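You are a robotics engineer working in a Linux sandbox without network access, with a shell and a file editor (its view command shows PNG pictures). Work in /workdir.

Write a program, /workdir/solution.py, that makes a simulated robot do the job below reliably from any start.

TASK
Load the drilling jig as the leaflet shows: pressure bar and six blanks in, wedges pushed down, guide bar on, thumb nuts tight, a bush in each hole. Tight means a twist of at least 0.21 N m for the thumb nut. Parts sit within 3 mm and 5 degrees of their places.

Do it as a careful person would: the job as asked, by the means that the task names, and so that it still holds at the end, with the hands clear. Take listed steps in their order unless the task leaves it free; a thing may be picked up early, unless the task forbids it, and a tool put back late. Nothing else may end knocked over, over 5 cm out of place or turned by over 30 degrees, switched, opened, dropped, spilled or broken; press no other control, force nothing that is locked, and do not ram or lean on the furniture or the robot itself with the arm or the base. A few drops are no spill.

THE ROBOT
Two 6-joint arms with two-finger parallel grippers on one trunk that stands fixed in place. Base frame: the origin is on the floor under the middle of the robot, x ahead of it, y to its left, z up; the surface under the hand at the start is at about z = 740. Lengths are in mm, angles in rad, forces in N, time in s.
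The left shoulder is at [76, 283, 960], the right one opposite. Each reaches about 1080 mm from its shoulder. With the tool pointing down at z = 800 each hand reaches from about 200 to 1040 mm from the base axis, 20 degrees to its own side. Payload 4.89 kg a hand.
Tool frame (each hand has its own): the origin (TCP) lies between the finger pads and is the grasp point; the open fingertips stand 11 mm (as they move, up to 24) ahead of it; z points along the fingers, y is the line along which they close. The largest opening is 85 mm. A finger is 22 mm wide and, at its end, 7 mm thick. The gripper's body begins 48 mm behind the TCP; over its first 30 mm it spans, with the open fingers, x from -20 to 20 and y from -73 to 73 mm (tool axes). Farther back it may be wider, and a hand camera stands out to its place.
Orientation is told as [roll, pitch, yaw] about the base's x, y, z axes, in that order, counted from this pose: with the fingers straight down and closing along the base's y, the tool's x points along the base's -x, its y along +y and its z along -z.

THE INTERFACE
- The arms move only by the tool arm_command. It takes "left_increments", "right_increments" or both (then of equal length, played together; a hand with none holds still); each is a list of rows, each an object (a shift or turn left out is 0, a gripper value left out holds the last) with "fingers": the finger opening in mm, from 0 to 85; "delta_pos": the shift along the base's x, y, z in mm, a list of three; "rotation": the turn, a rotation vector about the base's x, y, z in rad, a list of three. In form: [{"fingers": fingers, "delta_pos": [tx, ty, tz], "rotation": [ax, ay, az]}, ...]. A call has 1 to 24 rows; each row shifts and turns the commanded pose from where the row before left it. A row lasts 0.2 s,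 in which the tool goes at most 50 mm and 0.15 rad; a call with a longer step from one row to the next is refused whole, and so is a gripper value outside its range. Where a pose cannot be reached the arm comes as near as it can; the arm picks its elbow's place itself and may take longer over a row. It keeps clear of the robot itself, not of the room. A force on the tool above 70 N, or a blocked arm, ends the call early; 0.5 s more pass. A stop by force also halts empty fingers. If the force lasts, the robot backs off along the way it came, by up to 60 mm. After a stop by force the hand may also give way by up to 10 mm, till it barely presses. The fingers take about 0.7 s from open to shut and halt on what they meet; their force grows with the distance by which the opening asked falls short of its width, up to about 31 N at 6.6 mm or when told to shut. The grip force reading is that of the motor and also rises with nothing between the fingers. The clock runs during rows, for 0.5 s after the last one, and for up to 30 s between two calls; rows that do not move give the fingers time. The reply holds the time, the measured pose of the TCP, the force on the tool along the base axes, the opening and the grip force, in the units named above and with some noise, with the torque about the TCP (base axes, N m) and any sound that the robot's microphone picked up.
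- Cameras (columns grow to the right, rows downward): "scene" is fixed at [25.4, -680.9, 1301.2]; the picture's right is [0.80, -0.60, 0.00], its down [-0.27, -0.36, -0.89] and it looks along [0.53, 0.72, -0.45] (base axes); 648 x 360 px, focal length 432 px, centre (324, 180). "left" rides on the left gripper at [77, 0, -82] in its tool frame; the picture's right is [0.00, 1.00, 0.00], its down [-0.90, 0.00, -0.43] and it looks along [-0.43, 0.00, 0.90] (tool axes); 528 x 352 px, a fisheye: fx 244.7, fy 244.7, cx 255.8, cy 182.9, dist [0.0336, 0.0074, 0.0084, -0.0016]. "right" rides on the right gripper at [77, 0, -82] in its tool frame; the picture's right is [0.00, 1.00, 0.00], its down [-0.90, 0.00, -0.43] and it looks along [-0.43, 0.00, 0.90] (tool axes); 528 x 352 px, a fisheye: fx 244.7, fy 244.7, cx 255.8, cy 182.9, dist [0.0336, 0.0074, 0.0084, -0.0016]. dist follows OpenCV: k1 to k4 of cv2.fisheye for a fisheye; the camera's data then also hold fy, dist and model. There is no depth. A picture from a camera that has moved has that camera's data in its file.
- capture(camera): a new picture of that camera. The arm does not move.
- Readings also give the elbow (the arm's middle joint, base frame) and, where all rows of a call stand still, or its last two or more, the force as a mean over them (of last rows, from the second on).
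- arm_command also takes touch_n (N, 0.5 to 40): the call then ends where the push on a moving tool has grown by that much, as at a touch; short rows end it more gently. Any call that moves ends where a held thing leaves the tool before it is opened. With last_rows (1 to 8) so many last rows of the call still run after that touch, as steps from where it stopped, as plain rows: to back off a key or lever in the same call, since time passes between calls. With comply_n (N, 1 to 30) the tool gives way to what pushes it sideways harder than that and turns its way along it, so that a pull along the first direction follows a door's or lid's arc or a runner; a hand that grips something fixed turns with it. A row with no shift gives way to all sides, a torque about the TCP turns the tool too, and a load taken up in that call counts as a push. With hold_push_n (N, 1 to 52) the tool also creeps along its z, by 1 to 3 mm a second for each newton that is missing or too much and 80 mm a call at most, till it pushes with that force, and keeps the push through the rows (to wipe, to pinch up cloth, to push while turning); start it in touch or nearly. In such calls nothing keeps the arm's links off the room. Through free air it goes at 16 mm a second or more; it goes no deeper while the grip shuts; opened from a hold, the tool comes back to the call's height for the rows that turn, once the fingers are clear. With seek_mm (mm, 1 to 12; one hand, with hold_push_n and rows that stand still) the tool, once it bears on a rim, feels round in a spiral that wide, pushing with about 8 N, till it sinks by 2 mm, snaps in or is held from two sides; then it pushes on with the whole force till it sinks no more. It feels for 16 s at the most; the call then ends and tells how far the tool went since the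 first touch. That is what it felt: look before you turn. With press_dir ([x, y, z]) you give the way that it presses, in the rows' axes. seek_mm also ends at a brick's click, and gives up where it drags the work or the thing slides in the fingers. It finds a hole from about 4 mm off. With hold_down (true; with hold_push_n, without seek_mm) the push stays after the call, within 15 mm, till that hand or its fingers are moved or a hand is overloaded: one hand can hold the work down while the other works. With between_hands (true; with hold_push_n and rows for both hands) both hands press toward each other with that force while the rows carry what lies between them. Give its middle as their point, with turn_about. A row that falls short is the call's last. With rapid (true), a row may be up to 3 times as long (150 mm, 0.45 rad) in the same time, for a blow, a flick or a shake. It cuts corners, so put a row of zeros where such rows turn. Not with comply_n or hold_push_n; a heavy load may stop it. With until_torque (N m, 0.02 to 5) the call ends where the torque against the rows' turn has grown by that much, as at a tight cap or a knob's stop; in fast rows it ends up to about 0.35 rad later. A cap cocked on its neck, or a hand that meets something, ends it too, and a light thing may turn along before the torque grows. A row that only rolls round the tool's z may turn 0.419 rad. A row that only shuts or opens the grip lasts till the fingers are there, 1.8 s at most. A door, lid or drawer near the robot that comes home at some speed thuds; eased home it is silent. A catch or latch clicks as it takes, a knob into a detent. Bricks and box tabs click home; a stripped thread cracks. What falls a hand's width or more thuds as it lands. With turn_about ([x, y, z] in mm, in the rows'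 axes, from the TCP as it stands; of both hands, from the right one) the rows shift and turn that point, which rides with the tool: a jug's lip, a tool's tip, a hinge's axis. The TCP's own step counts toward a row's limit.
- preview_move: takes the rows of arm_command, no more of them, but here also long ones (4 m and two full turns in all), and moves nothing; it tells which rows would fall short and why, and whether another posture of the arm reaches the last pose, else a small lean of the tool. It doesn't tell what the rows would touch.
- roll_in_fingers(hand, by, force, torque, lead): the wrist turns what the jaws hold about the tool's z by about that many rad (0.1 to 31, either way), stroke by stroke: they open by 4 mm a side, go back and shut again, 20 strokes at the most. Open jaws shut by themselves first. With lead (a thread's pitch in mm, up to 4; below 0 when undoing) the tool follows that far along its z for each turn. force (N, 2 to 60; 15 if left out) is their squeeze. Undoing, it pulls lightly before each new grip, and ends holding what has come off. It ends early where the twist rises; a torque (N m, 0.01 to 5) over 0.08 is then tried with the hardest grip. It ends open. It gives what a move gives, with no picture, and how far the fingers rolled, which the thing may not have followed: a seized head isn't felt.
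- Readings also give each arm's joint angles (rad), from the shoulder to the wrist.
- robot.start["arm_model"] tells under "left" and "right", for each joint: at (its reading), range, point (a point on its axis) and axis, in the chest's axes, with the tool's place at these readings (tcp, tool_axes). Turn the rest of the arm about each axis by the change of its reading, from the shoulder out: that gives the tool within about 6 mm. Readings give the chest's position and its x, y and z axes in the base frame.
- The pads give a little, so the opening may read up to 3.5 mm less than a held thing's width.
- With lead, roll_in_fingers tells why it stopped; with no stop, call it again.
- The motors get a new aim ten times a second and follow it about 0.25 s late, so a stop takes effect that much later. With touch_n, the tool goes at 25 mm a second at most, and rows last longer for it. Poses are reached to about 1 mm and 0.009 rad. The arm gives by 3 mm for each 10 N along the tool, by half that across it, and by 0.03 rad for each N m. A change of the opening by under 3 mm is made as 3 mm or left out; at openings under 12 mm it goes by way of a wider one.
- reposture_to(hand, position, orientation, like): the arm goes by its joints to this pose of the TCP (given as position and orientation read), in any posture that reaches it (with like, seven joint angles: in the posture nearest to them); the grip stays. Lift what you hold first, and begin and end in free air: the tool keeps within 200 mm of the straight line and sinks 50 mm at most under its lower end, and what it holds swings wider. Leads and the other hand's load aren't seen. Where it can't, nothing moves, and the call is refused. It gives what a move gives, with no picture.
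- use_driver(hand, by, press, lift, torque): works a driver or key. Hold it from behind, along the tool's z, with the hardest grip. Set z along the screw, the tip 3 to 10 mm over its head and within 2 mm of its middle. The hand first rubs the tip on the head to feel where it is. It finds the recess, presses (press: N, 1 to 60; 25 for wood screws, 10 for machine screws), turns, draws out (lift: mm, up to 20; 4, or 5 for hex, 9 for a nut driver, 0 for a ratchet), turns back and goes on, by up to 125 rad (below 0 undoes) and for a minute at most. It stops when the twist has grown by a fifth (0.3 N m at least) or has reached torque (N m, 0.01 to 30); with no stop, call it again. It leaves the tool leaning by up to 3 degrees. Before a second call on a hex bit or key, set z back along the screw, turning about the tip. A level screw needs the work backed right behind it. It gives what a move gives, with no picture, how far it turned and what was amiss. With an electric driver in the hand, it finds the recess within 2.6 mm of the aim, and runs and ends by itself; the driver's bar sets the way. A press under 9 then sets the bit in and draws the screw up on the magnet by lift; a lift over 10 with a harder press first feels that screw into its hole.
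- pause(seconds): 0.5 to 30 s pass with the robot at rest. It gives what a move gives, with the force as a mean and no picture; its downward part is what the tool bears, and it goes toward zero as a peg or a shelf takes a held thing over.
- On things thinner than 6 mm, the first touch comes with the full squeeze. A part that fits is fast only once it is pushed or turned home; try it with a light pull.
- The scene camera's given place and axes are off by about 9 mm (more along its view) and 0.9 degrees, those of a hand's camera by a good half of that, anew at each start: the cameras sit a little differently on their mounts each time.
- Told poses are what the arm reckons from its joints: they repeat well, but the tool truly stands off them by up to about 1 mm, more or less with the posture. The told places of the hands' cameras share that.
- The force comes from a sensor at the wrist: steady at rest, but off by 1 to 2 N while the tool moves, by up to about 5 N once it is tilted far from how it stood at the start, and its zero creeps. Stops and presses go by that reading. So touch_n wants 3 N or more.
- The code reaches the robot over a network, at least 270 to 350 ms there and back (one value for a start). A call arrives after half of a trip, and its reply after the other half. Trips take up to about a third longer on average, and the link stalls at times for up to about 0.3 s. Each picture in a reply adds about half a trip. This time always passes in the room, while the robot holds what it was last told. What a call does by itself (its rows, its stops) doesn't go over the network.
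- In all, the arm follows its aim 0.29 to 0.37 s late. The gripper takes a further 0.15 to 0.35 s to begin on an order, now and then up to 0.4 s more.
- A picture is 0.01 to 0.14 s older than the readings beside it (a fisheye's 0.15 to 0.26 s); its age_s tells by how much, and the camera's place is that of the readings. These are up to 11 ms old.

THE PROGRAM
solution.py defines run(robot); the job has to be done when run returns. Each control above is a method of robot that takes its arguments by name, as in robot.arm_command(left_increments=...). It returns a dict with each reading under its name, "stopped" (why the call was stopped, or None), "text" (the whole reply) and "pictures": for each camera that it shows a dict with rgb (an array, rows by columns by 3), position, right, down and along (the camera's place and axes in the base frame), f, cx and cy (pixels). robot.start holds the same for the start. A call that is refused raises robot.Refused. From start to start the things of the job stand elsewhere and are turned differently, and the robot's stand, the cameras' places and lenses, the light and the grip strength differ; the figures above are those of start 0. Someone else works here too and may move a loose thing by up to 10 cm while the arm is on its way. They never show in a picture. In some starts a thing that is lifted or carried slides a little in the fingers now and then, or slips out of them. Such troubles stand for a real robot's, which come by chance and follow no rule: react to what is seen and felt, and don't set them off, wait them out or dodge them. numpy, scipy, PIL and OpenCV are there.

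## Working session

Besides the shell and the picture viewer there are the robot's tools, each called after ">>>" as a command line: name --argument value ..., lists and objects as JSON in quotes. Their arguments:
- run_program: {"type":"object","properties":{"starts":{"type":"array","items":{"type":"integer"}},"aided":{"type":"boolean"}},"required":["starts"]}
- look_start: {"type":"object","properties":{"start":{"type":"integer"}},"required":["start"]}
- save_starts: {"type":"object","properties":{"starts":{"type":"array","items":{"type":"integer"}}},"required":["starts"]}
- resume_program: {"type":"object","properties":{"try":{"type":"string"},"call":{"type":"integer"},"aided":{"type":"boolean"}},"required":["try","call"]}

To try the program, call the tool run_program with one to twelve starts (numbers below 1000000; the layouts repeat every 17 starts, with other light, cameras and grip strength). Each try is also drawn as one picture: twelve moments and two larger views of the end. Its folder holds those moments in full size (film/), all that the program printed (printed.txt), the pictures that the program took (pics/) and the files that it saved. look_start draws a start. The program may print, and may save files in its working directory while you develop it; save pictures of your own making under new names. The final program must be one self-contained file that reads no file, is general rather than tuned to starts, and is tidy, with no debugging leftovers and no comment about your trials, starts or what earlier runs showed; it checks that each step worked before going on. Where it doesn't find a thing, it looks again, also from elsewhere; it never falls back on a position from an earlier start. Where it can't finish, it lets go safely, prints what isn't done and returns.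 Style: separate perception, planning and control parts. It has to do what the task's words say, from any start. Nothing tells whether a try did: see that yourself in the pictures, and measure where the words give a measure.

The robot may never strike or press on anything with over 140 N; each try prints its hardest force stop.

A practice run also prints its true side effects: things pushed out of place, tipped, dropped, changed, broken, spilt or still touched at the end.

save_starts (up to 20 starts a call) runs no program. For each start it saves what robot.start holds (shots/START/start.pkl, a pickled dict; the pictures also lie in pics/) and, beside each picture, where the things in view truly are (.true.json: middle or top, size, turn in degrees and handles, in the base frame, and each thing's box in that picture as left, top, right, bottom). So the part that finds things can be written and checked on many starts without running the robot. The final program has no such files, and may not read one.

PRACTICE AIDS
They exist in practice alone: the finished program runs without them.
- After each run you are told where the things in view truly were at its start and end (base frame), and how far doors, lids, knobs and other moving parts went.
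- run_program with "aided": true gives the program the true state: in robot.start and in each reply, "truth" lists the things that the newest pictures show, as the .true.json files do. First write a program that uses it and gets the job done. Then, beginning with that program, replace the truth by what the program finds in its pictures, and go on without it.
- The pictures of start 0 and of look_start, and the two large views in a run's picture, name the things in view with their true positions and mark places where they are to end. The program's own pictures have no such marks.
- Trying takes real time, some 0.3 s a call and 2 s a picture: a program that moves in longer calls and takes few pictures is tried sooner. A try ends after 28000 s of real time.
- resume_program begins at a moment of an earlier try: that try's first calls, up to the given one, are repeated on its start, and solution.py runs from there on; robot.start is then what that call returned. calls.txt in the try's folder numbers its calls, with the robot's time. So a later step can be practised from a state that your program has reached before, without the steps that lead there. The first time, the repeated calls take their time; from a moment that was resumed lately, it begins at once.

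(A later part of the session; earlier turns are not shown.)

View /tmp/ends.png

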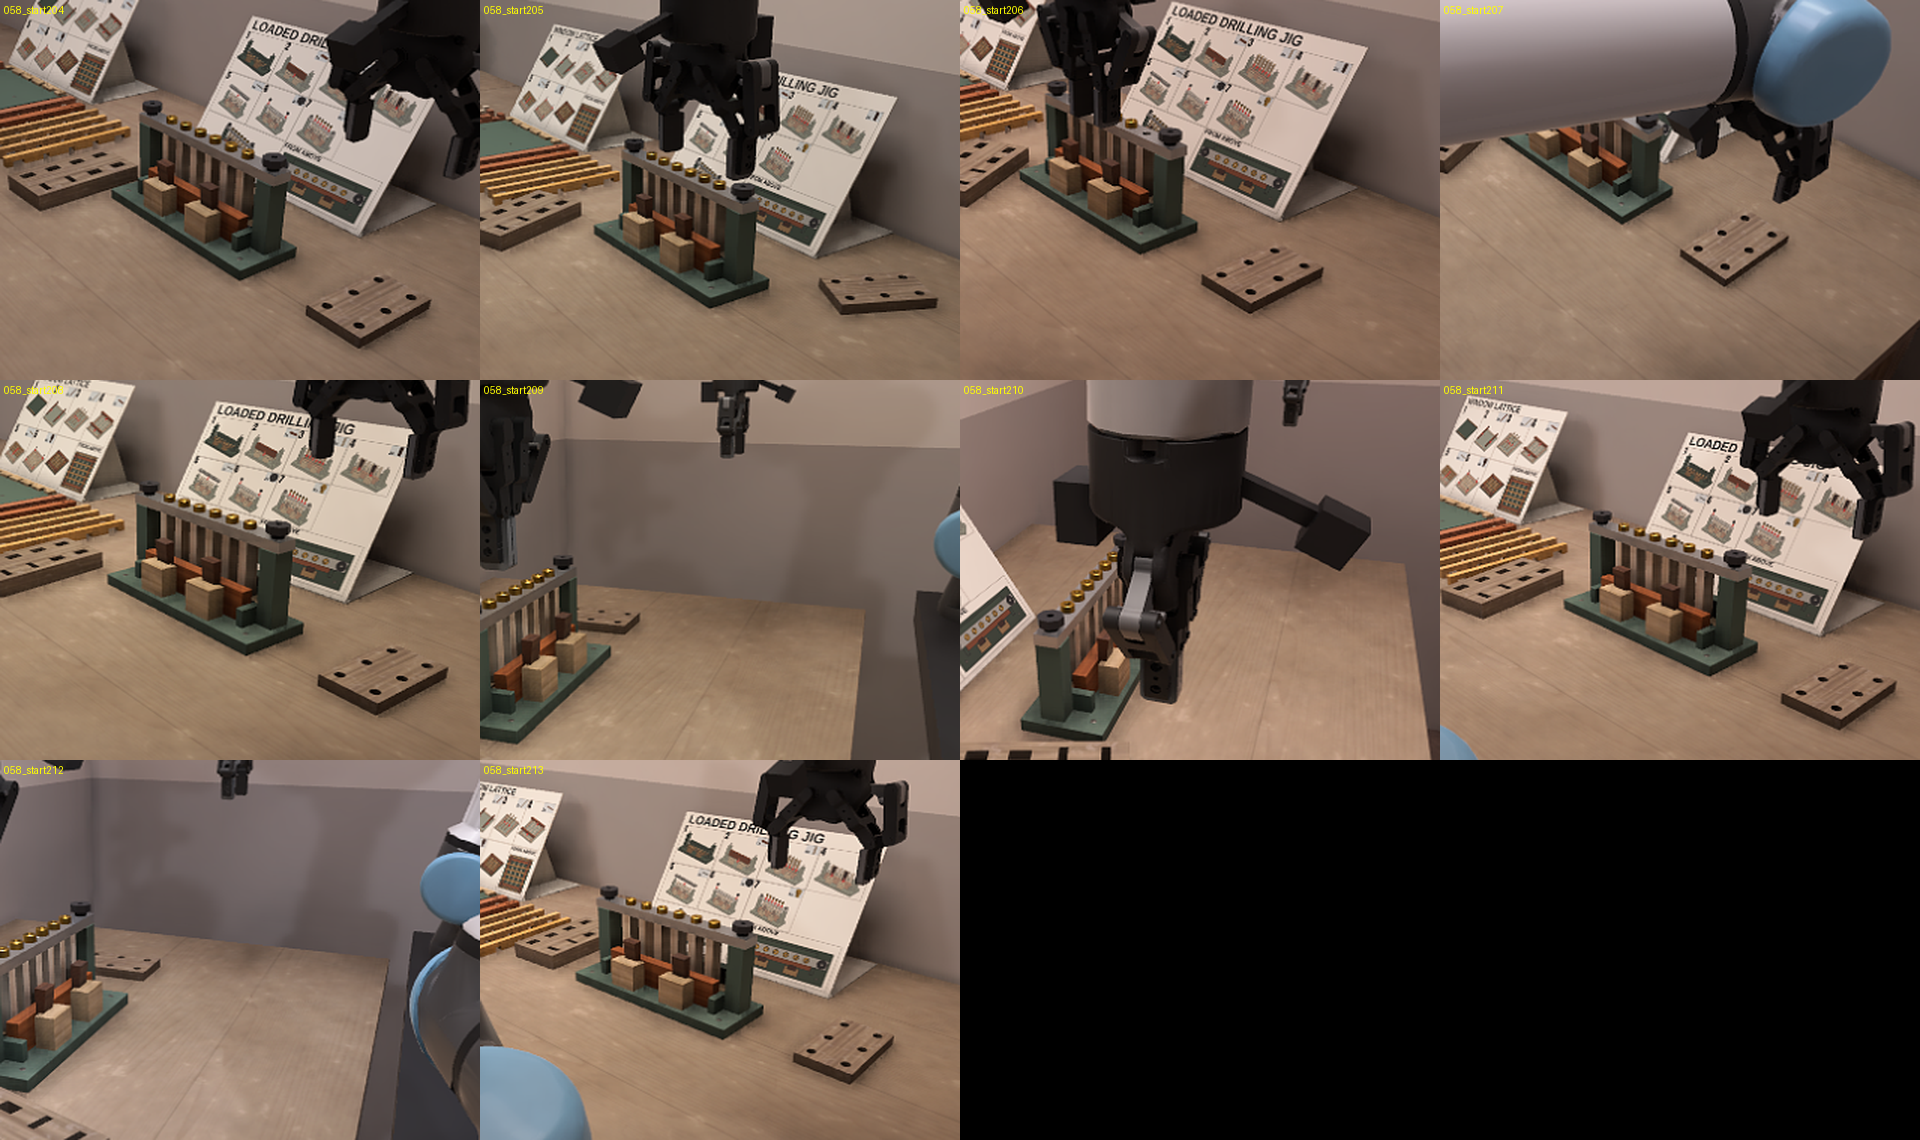

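>>> run_program --starts '[214,215,216,217,218,219,220,221,222,223]' --aided false

```text
start 214: the program ran to its end; ended at 1808 s after 592 calls; force stops 0; side effects: none; picture: runs/059_start214/film.png
truly, at the start (base frame, mm): pressure bar middle [537.0, 10.0, 765.0], turned -90.0 degrees; guide bar middle [463.0, -41.0, 748.0], turned -88.0 degrees; slat blank middle [493.0, 293.0, 806.0], turned -91.0 degrees; slat blank middle [541.0, 291.0, 806.0], turned -91.0 degrees; slat blank middle [589.0, 290.0, 806.0], turned -91.0 degrees; slat blank middle [637.0, 289.0, 806.0], turned -91.0 degrees; slat blank middle [587.0, 234.0, 806.0], turned -91.0 degrees; slat blank middle [635.0, 233.0, 806.0], turned -91.0 degrees; clamping wedge middle [491.0, 237.0, 786.0], turned -91.0 degrees; clamping wedge middle [539.0, 235.0, 786.0], turned -91.0 degrees; drill bush middle [645.0, -188.0, 753.0], turned -32.0 degrees; drill bush middle [810.0, -335.0, 753.0], turned -68.0 degrees; drill bush middle [815.0, -162.0, 753.0], turned 162.0 degrees; drill bush middle [697.0, -85.0, 748.0], turned 85.0 degrees; drill bush middle [708.0, 29.0, 753.0], turned -37.0 degrees; drill bush middle [718.0, -187.0, 753.0], turned -160.0 degrees
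truly, at the end (base frame, mm): pressure bar middle [617.0, 20.0, 785.0], turned -90.0 degrees; guide bar middle [639.0, 20.0, 888.0], turned -90.0 degrees; slat blank middle [638.0, -65.0, 820.0], turned -90.0 degrees; slat blank middle [638.0, 37.0, 820.0], turned -90.0 degrees; slat blank middle [638.0, 105.0, 820.0], turned -90.0 degrees; slat blank middle [638.0, 71.0, 820.0], turned -90.0 degrees; slat blank middle [638.0, 3.0, 820.0], turned -90.0 degrees; slat blank middle [638.0, -31.0, 820.0], turned -90.0 degrees; clamping wedge middle [603.0, -31.0, 806.0], turned -90.0 degrees; clamping wedge middle [603.0, 71.0, 805.0], turned -90.0 degrees; drill bush middle [639.0, 70.0, 894.0], turned 35.0 degrees; drill bush middle [639.0, -65.0, 894.0], turned -30.0 degrees; drill bush middle [639.0, 2.0, 894.0], turned -131.0 degrees; drill bush middle [639.0, 37.0, 894.0], turned -121.0 degrees; drill bush middle [639.0, 104.0, 894.0], turned -27.0 degrees; drill bush middle [639.0, -32.0, 894.0], turned -120.0 degrees
trouble: the right arm did not arrive: stopped in row 14 (right hand): the held thing left the tool; the commanded pose is now the measured one
trouble: the right arm did not arrive: stopped in row 6 (right hand): the held thing left the tool; the commanded pose is now the measured one
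trouble: the right hand does not hold the bush as it should
trouble: the right hand does not hold the bush as it should

start 215: the program ran to its end; ended at 1698 s after 701 calls; force stops 0; side effects: none; picture: runs/059_start215/film.png
truly, at the start (base frame, mm): pressure bar middle [452.0, 140.0, 765.0], turned -70.0 degrees; guide bar middle [678.0, -190.0, 748.0], turned 0.0 degrees; slat blank middle [619.0, 286.0, 806.0], turned -79.0 degrees; slat blank middle [666.0, 295.0, 806.0], turned -79.0 degrees; slat blank middle [713.0, 304.0, 806.0], turned -79.0 degrees; slat blank middle [761.0, 313.0, 806.0], turned -79.0 degrees; slat blank middle [724.0, 249.0, 806.0], turned -79.0 degrees; slat blank middle [771.0, 258.0, 806.0], turned -79.0 degrees; clamping wedge middle [630.0, 231.0, 786.0], turned -79.0 degrees; clamping wedge middle [677.0, 240.0, 786.0], turned -79.0 degrees; drill bush middle [569.0, -433.0, 753.0], turned 49.0 degrees; drill bush middle [445.0, -267.0, 753.0], turned 5.0 degrees; drill bush middle [477.0, -90.0, 753.0], turned -61.0 degrees; drill bush middle [809.0, -127.0, 753.0], turned 29.0 degrees; drill bush middle [535.0, -302.0, 753.0], turned 131.0 degrees; drill bush middle [403.0, -172.0, 753.0], turned -19.0 degrees
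truly, at the end (base frame, mm): pressure bar middle [667.0, 19.0, 785.0], turned -90.0 degrees; guide bar middle [689.0, -30.0, 888.0], turned 90.0 degrees; slat blank middle [688.0, -65.0, 820.0], turned -90.0 degrees; slat blank middle [688.0, 3.0, 820.0], turned -90.0 degrees; slat blank middle [688.0, 37.0, 820.0], turned -90.0 degrees; slat blank middle [688.0, 71.0, 820.0], turned -90.0 degrees; slat blank middle [688.0, -31.0, 820.0], turned -90.0 degrees; slat blank middle [688.0, 105.0, 820.0], turned -90.0 degrees; clamping wedge middle [653.0, -31.0, 806.0], turned -90.0 degrees; clamping wedge middle [653.0, 71.0, 806.0], turned -90.0 degrees; drill bush middle [569.0, -433.0, 753.0], turned 49.0 degrees; drill bush middle [445.0, -267.0, 753.0], turned 5.0 degrees; drill bush middle [477.0, -90.0, 753.0], turned -61.0 degrees; drill bush middle [535.0, -302.0, 753.0], turned 131.0 degrees; drill bush middle [403.0, -172.0, 753.0], turned -19.0 degrees; thumb nut middle [589.0, -284.0, 750.0], turned 94.0 degrees
trouble: the fingers met something over the guide bar
trouble: the guide bar is not to be brought to the jig
trouble: the guide bar is not to be brought to the jig
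trouble: the right hand does not hold the guide bar as it should
trouble: the guide bar is not to be brought to the jig
not done: guide bar in place, thumb nut in place, bush in place, bush pushed down, last look

start 216: the program ran to its end; ended at 1374 s after 429 calls; force stops 0; side effects: none; picture: runs/059_start216/film.png
truly, at the start (base frame, mm): pressure bar middle [452.0, 56.0, 765.0], turned -123.0 degrees; guide bar middle [457.0, -221.0, 748.0], turned 0.0 degrees; slat blank middle [551.0, 290.0, 806.0], turned -95.0 degrees; slat blank middle [599.0, 286.0, 806.0], turned -95.0 degrees; slat blank middle [646.0, 282.0, 806.0], turned -95.0 degrees; slat blank middle [694.0, 278.0, 806.0], turned -95.0 degrees; slat blank middle [642.0, 226.0, 806.0], turned -95.0 degrees; slat blank middle [690.0, 222.0, 806.0], turned -95.0 degrees; clamping wedge middle [546.0, 234.0, 786.0], turned -95.0 degrees; clamping wedge middle [594.0, 230.0, 786.0], turned -95.0 degrees; drill bush middle [721.0, -241.0, 753.0], turned 63.0 degrees; drill bush middle [467.0, -69.0, 753.0], turned 57.0 degrees; drill bush middle [503.0, -312.0, 753.0], turned 86.0 degrees; drill bush middle [820.0, -101.0, 753.0], turned -1.0 degrees; drill bush middle [775.0, -115.0, 753.0], turned 72.0 degrees; drill bush middle [788.0, -214.0, 753.0], turned 35.0 degrees
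truly, at the end (base frame, mm): pressure bar middle [667.0, -31.0, 785.0], turned -90.0 degrees; guide bar middle [689.0, -31.0, 888.0], turned 90.0 degrees; slat blank middle [688.0, -115.0, 820.0], turned -90.0 degrees; slat blank middle [688.0, -13.0, 820.0], turned -90.0 degrees; slat blank middle [688.0, 55.0, 820.0], turned -90.0 degrees; slat blank middle [688.0, 21.0, 820.0], turned -90.0 degrees; slat blank middle [688.0, -81.0, 820.0], turned -90.0 degrees; slat blank middle [688.0, -47.0, 820.0], turned -90.0 degrees; clamping wedge middle [653.0, -82.0, 806.0], turned -90.0 degrees; clamping wedge middle [653.0, 20.0, 806.0], turned -90.0 degrees; drill bush middle [689.0, -14.0, 894.0], turned 52.0 degrees; drill bush middle [689.0, 20.0, 894.0], turned 82.0 degrees; drill bush middle [689.0, -82.0, 894.0], turned -170.0 degrees; drill bush middle [689.0, -48.0, 894.0], turned 48.0 degrees; drill bush middle [689.0, 54.0, 894.0], turned -29.0 degrees; drill bush middle [689.0, -116.0, 894.0], turned 75.0 degrees

start 217: the program ran to its end; ended at 1538 s after 483 calls; force stops 0; side effects: none; picture: runs/059_start217/film.png
truly, at the start (base frame, mm): pressure bar middle [465.0, -122.0, 765.0], turned 4.0 degrees; guide bar middle [678.0, -190.0, 748.0], turned 0.0 degrees; slat blank middle [494.0, 307.0, 806.0], turned -76.0 degrees; slat blank middle [541.0, 318.0, 806.0], turned -76.0 degrees; slat blank middle [588.0, 330.0, 806.0], turned -76.0 degrees; slat blank middle [634.0, 341.0, 806.0], turned -76.0 degrees; slat blank middle [601.0, 275.0, 806.0], turned -76.0 degrees; slat blank middle [648.0, 287.0, 806.0], turned -76.0 degrees; clamping wedge middle [508.0, 253.0, 786.0], turned -76.0 degrees; clamping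 wedge middle [554.0, 264.0, 786.0], turned -76.0 degrees; drill bush middle [935.0, -235.0, 753.0], turned 8.0 degrees; drill bush middle [883.0, -324.0, 753.0], turned 121.0 degrees; drill bush middle [553.0, -68.0, 753.0], turned -169.0 degrees; drill bush middle [537.0, -395.0, 753.0], turned 170.0 degrees; drill bush middle [762.0, -105.0, 753.0], turned -25.0 degrees; drill bush middle [779.0, -34.0, 753.0], turned 0.0 degrees
truly, at the end (base frame, mm): pressure bar middle [667.0, 19.0, 785.0], turned 90.0 degrees; guide bar middle [688.0, 20.0, 888.0], turned 90.0 degrees; slat blank middle [688.0, 3.0, 820.0], turned -90.0 degrees; slat blank middle [688.0, -65.0, 820.0], turned -90.0 degrees; slat blank middle [688.0, 71.0, 820.0], turned -90.0 degrees; slat blank middle [688.0, 105.0, 820.0], turned -90.0 degrees; slat blank middle [688.0, 37.0, 820.0], turned -90.0 degrees; slat blank middle [688.0, -31.0, 820.0], turned -90.0 degrees; clamping wedge middle [653.0, -32.0, 806.0], turned -90.0 degrees; clamping wedge middle [653.0, 71.0, 806.0], turned -90.0 degrees; drill bush middle [688.0, 105.0, 894.0], turned 50.0 degrees; drill bush middle [688.0, -65.0, 894.0], turned 172.0 degrees; drill bush middle [688.0, 3.0, 894.0], turned -139.0 degrees; drill bush middle [688.0, 37.0, 894.0], turned -130.0 degrees; drill bush middle [688.0, 71.0, 894.0], turned -44.0 degrees; drill bush middle [688.0, -31.0, 894.0], turned -31.0 degrees
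trouble: the right hand does not hold the bush as it should

start 218: the program ran to its end; ended at 1416 s after 449 calls; force stops 0; side effects: none; picture: runs/059_start218/film.png
truly, at the start (base frame, mm): pressure bar middle [488.0, 12.0, 765.0], turned 130.0 degrees; guide bar middle [626.0, -246.0, 748.0], turned 4.0 degrees; slat blank middle [415.0, 217.0, 806.0], turned -84.0 degrees; slat blank middle [463.0, 222.0, 806.0], turned -84.0 degrees; slat blank middle [511.0, 227.0, 806.0], turned -84.0 degrees; slat blank middle [559.0, 232.0, 806.0], turned -84.0 degrees; slat blank middle [517.0, 172.0, 806.0], turned -84.0 degrees; slat blank middle [565.0, 177.0, 806.0], turned -84.0 degrees; clamping wedge middle [421.0, 161.0, 786.0], turned -84.0 degrees; clamping wedge middle [469.0, 166.0, 786.0], turned -84.0 degrees; drill bush middle [838.0, -299.0, 753.0], turned -2.0 degrees; drill bush middle [535.0, -136.0, 753.0], turned -3.0 degrees; drill bush middle [547.0, -396.0, 753.0], turned 19.0 degrees; drill bush middle [772.0, -426.0, 753.0], turned -46.0 degrees; drill bush middle [748.0, -111.0, 753.0], turned 92.0 degrees; drill bush middle [409.0, -174.0, 753.0], turned 179.0 degrees
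truly, at the end (base frame, mm): pressure bar middle [617.0, -30.0, 785.0], turned 90.0 degrees; guide bar middle [638.0, -29.0, 888.0], turned 90.0 degrees; slat blank middle [638.0, -115.0, 820.0], turned -90.0 degrees; slat blank middle [638.0, -81.0, 820.0], turned -90.0 degrees; slat blank middle [638.0, -13.0, 820.0], turned -90.0 degrees; slat blank middle [638.0, 21.0, 820.0], turned -90.0 degrees; slat blank middle [638.0, 55.0, 820.0], turned -90.0 degrees; slat blank middle [638.0, -47.0, 820.0], turned -90.0 degrees; clamping wedge middle [603.0, 21.0, 806.0], turned -90.0 degrees; clamping wedge middle [603.0, -82.0, 806.0], turned -90.0 degrees; drill bush middle [638.0, -114.0, 894.0], turned -21.0 degrees; drill bush middle [638.0, 55.0, 894.0], turned 54.0 degrees; drill bush middle [638.0, -12.0, 894.0], turned 68.0 degrees; drill bush middle [637.0, -80.0, 894.0], turned 3.0 degrees; drill bush middle [638.0, 22.0, 894.0], turned 121.0 degrees; drill bush middle [638.0, -46.0, 894.0], turned -45.0 degrees
trouble: the right hand does not hold the bush as it should

start 219: the program ran to its end; ended at 1354 s after 405 calls; force stops 0; side effects: none; picture: runs/059_start219/film.png
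truly, at the start (base frame, mm): pressure bar middle [557.0, 49.0, 765.0], turned -77.0 degrees; guide bar middle [442.0, -24.0, 748.0], turned -91.0 degrees; slat blank middle [644.0, 337.0, 806.0], turned -108.0 degrees; slat blank middle [690.0, 322.0, 806.0], turned -108.0 degrees; slat blank middle [735.0, 307.0, 806.0], turned -108.0 degrees; slat blank middle [781.0, 292.0, 806.0], turned -108.0 degrees; slat blank middle [718.0, 253.0, 806.0], turned -108.0 degrees; slat blank middle [763.0, 239.0, 806.0], turned -108.0 degrees; clamping wedge middle [627.0, 283.0, 786.0], turned -108.0 degrees; clamping wedge middle [672.0, 268.0, 786.0], turned -108.0 degrees; drill bush middle [781.0, 31.0, 753.0], turned 169.0 degrees; drill bush middle [739.0, -209.0, 753.0], turned -14.0 degrees; drill bush middle [456.0, -348.0, 753.0], turned 82.0 degrees; drill bush middle [574.0, -271.0, 753.0], turned -2.0 degrees; drill bush middle [811.0, -89.0, 753.0], turned 160.0 degrees; drill bush middle [538.0, -242.0, 753.0], turned -172.0 degrees
truly, at the end (base frame, mm): pressure bar middle [667.0, 20.0, 785.0], turned -90.0 degrees; guide bar middle [689.0, 19.0, 888.0], turned -90.0 degrees; slat blank middle [688.0, 71.0, 820.0], turned -90.0 degrees; slat blank middle [688.0, 105.0, 820.0], turned -90.0 degrees; slat blank middle [688.0, 37.0, 820.0], turned -90.0 degrees; slat blank middle [688.0, -65.0, 820.0], turned -90.0 degrees; slat blank middle [688.0, -31.0, 820.0], turned -90.0 degrees; slat blank middle [688.0, 3.0, 820.0], turned -90.0 degrees; clamping wedge middle [653.0, -32.0, 806.0], turned -90.0 degrees; clamping wedge middle [653.0, 71.0, 806.0], turned -90.0 degrees; drill bush middle [689.0, 105.0, 894.0], turned 118.0 degrees; drill bush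 middle [689.0, -31.0, 894.0], turned -35.0 degrees; drill bush middle [689.0, -66.0, 894.0], turned 170.0 degrees; drill bush middle [689.0, 37.0, 894.0], turned 48.0 degrees; drill bush middle [689.0, 2.0, 894.0], turned -148.0 degrees; drill bush middle [689.0, 71.0, 894.0], turned -124.0 degrees

start 220: the program ran to its end; ended at 1457 s after 445 calls; force stops 0; side effects: none; picture: runs/059_start220/film.png
truly, at the start (base frame, mm): pressure bar middle [405.0, 61.0, 765.0], turned 8.0 degrees; guide bar middle [619.0, -150.0, 748.0], turned 2.0 degrees; slat blank middle [503.0, 335.0, 806.0], turned -81.0 degrees; slat blank middle [550.0, 342.0, 806.0], turned -81.0 degrees; slat blank middle [597.0, 350.0, 806.0], turned -81.0 degrees; slat blank middle [645.0, 357.0, 806.0], turned -81.0 degrees; slat blank middle [606.0, 294.0, 806.0], turned -81.0 degrees; slat blank middle [654.0, 302.0, 806.0], turned -81.0 degrees; clamping wedge middle [511.0, 279.0, 786.0], turned -81.0 degrees; clamping wedge middle [559.0, 287.0, 786.0], turned -81.0 degrees; drill bush middle [600.0, -323.0, 753.0], turned 177.0 degrees; drill bush middle [542.0, -240.0, 753.0], turned -57.0 degrees; drill bush middle [763.0, 71.0, 753.0], turned -116.0 degrees; drill bush middle [406.0, -44.0, 753.0], turned 160.0 degrees; drill bush middle [578.0, -360.0, 753.0], turned 112.0 degrees; drill bush middle [758.0, -304.0, 753.0], turned -21.0 degrees
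truly, at the end (base frame, mm): pressure bar middle [617.0, 70.0, 785.0], turned 90.0 degrees; guide bar middle [638.0, 69.0, 888.0], turned 90.0 degrees; slat blank middle [638.0, 19.0, 820.0], turned -90.0 degrees; slat blank middle [638.0, 87.0, 820.0], turned -90.0 degrees; slat blank middle [638.0, 155.0, 820.0], turned -90.0 degrees; slat blank middle [638.0, 121.0, 820.0], turned -90.0 degrees; slat blank middle [638.0, 53.0, 820.0], turned -90.0 degrees; slat blank middle [638.0, -15.0, 820.0], turned -90.0 degrees; clamping wedge middle [603.0, 19.0, 806.0], turned -90.0 degrees; clamping wedge middle [603.0, 121.0, 806.0], turned -90.0 degrees; drill bush middle [638.0, 52.0, 894.0], turned -133.0 degrees; drill bush middle [638.0, 121.0, 894.0], turned 41.0 degrees; drill bush middle [638.0, -15.0, 894.0], turned -132.0 degrees; drill bush middle [638.0, 154.0, 894.0], turned 141.0 degrees; drill bush middle [638.0, 87.0, 894.0], turned 122.0 degrees; drill bush middle [638.0, 19.0, 894.0], turned 29.0 degrees
trouble: the right arm did not arrive: stopped in row 9 (right hand): the held thing left the tool; the commanded pose is now the measured one

start 221: the program ran to its end; ended at 1311 s after 407 calls; force stops 0; side effects: none; picture: runs/059_start221/film.png
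truly, at the start (base frame, mm): pressure bar middle [468.0, 87.0, 765.0], turned 129.0 degrees; guide bar middle [622.0, -195.0, 748.0], turned -4.0 degrees; slat blank middle [474.0, 284.0, 806.0], turned -88.0 degrees; slat blank middle [522.0, 286.0, 806.0], turned -88.0 degrees; slat blank middle [570.0, 288.0, 806.0], turned -88.0 degrees; slat blank middle [618.0, 290.0, 806.0], turned -88.0 degrees; slat blank middle [572.0, 232.0, 806.0], turned -88.0 degrees; slat blank middle [620.0, 234.0, 806.0], turned -88.0 degrees; clamping wedge middle [476.0, 228.0, 786.0], turned -88.0 degrees; clamping wedge middle [524.0, 230.0, 786.0], turned -88.0 degrees; drill bush middle [439.0, -156.0, 753.0], turned 138.0 degrees; drill bush middle [489.0, -317.0, 753.0], turned -161.0 degrees; drill bush middle [448.0, -48.0, 753.0], turned -61.0 degrees; drill bush middle [471.0, -99.0, 753.0], turned -25.0 degrees; drill bush middle [722.0, 66.0, 753.0], turned -86.0 degrees; drill bush middle [762.0, -309.0, 753.0], turned -112.0 degrees
truly, at the end (base frame, mm): pressure bar middle [617.0, 19.0, 785.0], turned 90.0 degrees; guide bar middle [638.0, 19.0, 888.0], turned 90.0 degrees; slat blank middle [638.0, -65.0, 820.0], turned -90.0 degrees; slat blank middle [638.0, 3.0, 820.0], turned -90.0 degrees; slat blank middle [638.0, 71.0, 820.0], turned -90.0 degrees; slat blank middle [638.0, 105.0, 820.0], turned -90.0 degrees; slat blank middle [638.0, 37.0, 820.0], turned -90.0 degrees; slat blank middle [638.0, -31.0, 820.0], turned -90.0 degrees; clamping wedge middle [603.0, -31.0, 806.0], turned -90.0 degrees; clamping wedge middle [603.0, 71.0, 806.0], turned -90.0 degrees; drill bush middle [638.0, 2.0, 894.0], turned -134.0 degrees; drill bush middle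 [638.0, -32.0, 894.0], turned -122.0 degrees; drill bush middle [638.0, 36.0, 894.0], turned -41.0 degrees; drill bush middle [638.0, 70.0, 895.0], turned -7.0 degrees; drill bush middle [638.0, 104.0, 894.0], turned 134.0 degrees; drill bush middle [638.0, -66.0, 894.0], turned -62.0 degrees

start 222: the program ran to its end; ended at 613 s after 256 calls; force stops 0; side effects: none; picture: runs/059_start222/film.png
truly, at the start (base frame, mm): pressure bar middle [596.0, -21.0, 765.0], turned -91.0 degrees; guide bar middle [509.0, -52.0, 748.0], turned 99.0 degrees; slat blank middle [507.0, 229.0, 806.0], turned -70.0 degrees; slat blank middle [552.0, 246.0, 806.0], turned -70.0 degrees; slat blank middle [597.0, 262.0, 806.0], turned -70.0 degrees; slat blank middle [642.0, 279.0, 806.0], turned -70.0 degrees; slat blank middle [616.0, 210.0, 806.0], turned -70.0 degrees; slat blank middle [661.0, 227.0, 806.0], turned -70.0 degrees; clamping wedge middle [526.0, 176.0, 786.0], turned -70.0 degrees; clamping wedge middle [571.0, 193.0, 786.0], turned -70.0 degrees; drill bush middle [604.0, -229.0, 753.0], turned -17.0 degrees; drill bush middle [823.0, -454.0, 753.0], turned -144.0 degrees; drill bush middle [803.0, -253.0, 748.0], turned -116.0 degrees; drill bush middle [494.0, -315.0, 753.0], turned 61.0 degrees; drill bush middle [839.0, 41.0, 753.0], turned -21.0 degrees; drill bush middle [546.0, -333.0, 753.0], turned -94.0 degrees
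truly, at the end (base frame, mm): pressure bar middle [715.0, -30.0, 809.0], turned -90.0 degrees; guide bar middle [509.0, -52.0, 748.0], turned 99.0 degrees; slat blank middle [507.0, 229.0, 806.0], turned -70.0 degrees; slat blank middle [552.0, 246.0, 806.0], turned -70.0 degrees; slat blank middle [597.0, 262.0, 806.0], turned -70.0 degrees; slat blank middle [642.0, 279.0, 806.0], turned -70.0 degrees; slat blank middle [616.0, 210.0, 806.0], turned -70.0 degrees; slat blank middle [661.0, 227.0, 806.0], turned -70.0 degrees; clamping wedge middle [526.0, 176.0, 786.0], turned -70.0 degrees; clamping wedge middle [571.0, 193.0, 786.0], turned -70.0 degrees; drill bush middle [604.0, -229.0, 753.0], turned -17.0 degrees; drill bush middle [823.0, -454.0, 753.0], turned -144.0 degrees; drill bush middle [530.0, -480.0, 753.0], turned -97.0 degrees; drill bush middle [494.0, -315.0, 753.0], turned 61.0 degrees; drill bush middle [839.0, 41.0, 753.0], turned -21.0 degrees; drill bush middle [546.0, -333.0, 753.0], turned -94.0 degrees
trouble: the right arm did not arrive: stopped in row 7 (right hand): the held thing left the tool; the commanded pose is now the measured one
trouble: the right arm did not arrive: stopped in row 12 (right hand): the held thing left the tool; the commanded pose is now the measured one
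trouble: no pressure bar is to be found
trouble: no pressure bar is to be found
trouble: no pressure bar is to be found
not done: pressure bar in place, blank in place, pressure bar against the blanks, wedge in place, wedge pushed down, guide bar in place, thumb nut in place, bush in place, bush pushed down, last look

start 223: the program ran to its end; ended at 1354 s after 423 calls; force stops 0; side effects: none; picture: runs/059_start223/film.png
truly, at the start (base frame, mm): pressure bar middle [542.0, -80.0, 765.0], turned 41.0 degrees; guide bar middle [628.0, -287.0, 748.0], turned 178.0 degrees; slat blank middle [536.0, 120.0, 806.0], turned -61.0 degrees; slat blank middle [578.0, 143.0, 806.0], turned -61.0 degrees; slat blank middle [620.0, 167.0, 806.0], turned -61.0 degrees; slat blank middle [661.0, 190.0, 806.0], turned -61.0 degrees; slat blank middle [647.0, 118.0, 806.0], turned -61.0 degrees; slat blank middle [689.0, 141.0, 806.0], turned -61.0 degrees; clamping wedge middle [563.0, 71.0, 786.0], turned -61.0 degrees; clamping wedge middle [605.0, 94.0, 786.0], turned -61.0 degrees; drill bush middle [518.0, -218.0, 753.0], turned 158.0 degrees; drill bush middle [420.0, -360.0, 753.0], turned 153.0 degrees; drill bush middle [806.0, -524.0, 753.0], turned 44.0 degrees; drill bush middle [846.0, -205.0, 753.0], turned 27.0 degrees; drill bush middle [564.0, -392.0, 753.0], turned 63.0 degrees; drill bush middle [550.0, -463.0, 753.0], turned 161.0 degrees
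truly, at the end (base frame, mm): pressure bar middle [717.0, -81.0, 785.0], turned 90.0 degrees; guide bar middle [738.0, -80.0, 888.0], turned -90.0 degrees; slat blank middle [738.0, -165.0, 820.0], turned -90.0 degrees; slat blank middle [738.0, -131.0, 820.0], turned -90.0 degrees; slat blank middle [738.0, -29.0, 820.0], turned -90.0 degrees; slat blank middle [738.0, 5.0, 820.0], turned -90.0 degrees; slat blank middle [738.0, -97.0, 820.0], turned -90.0 degrees; slat blank middle [738.0, -63.0, 820.0], turned -90.0 degrees; clamping wedge middle [703.0, -131.0, 806.0], turned -90.0 degrees; clamping wedge middle [703.0, -29.0, 806.0], turned -90.0 degrees; drill bush middle [738.0, 5.0, 894.0], turned 148.0 degrees; drill bush middle [739.0, -165.0, 894.0], turned 125.0 degrees; drill bush middle [738.0, -131.0, 894.0], turned -44.0 degrees; drill bush middle [738.0, -63.0, 894.0], turned 27.0 degrees; drill bush middle [738.0, -97.0, 894.0], turned 123.0 degrees; drill bush middle [738.0, -29.0, 894.0], turned -121.0 degrees
trouble: the right hand does not hold the guide bar as it should
```

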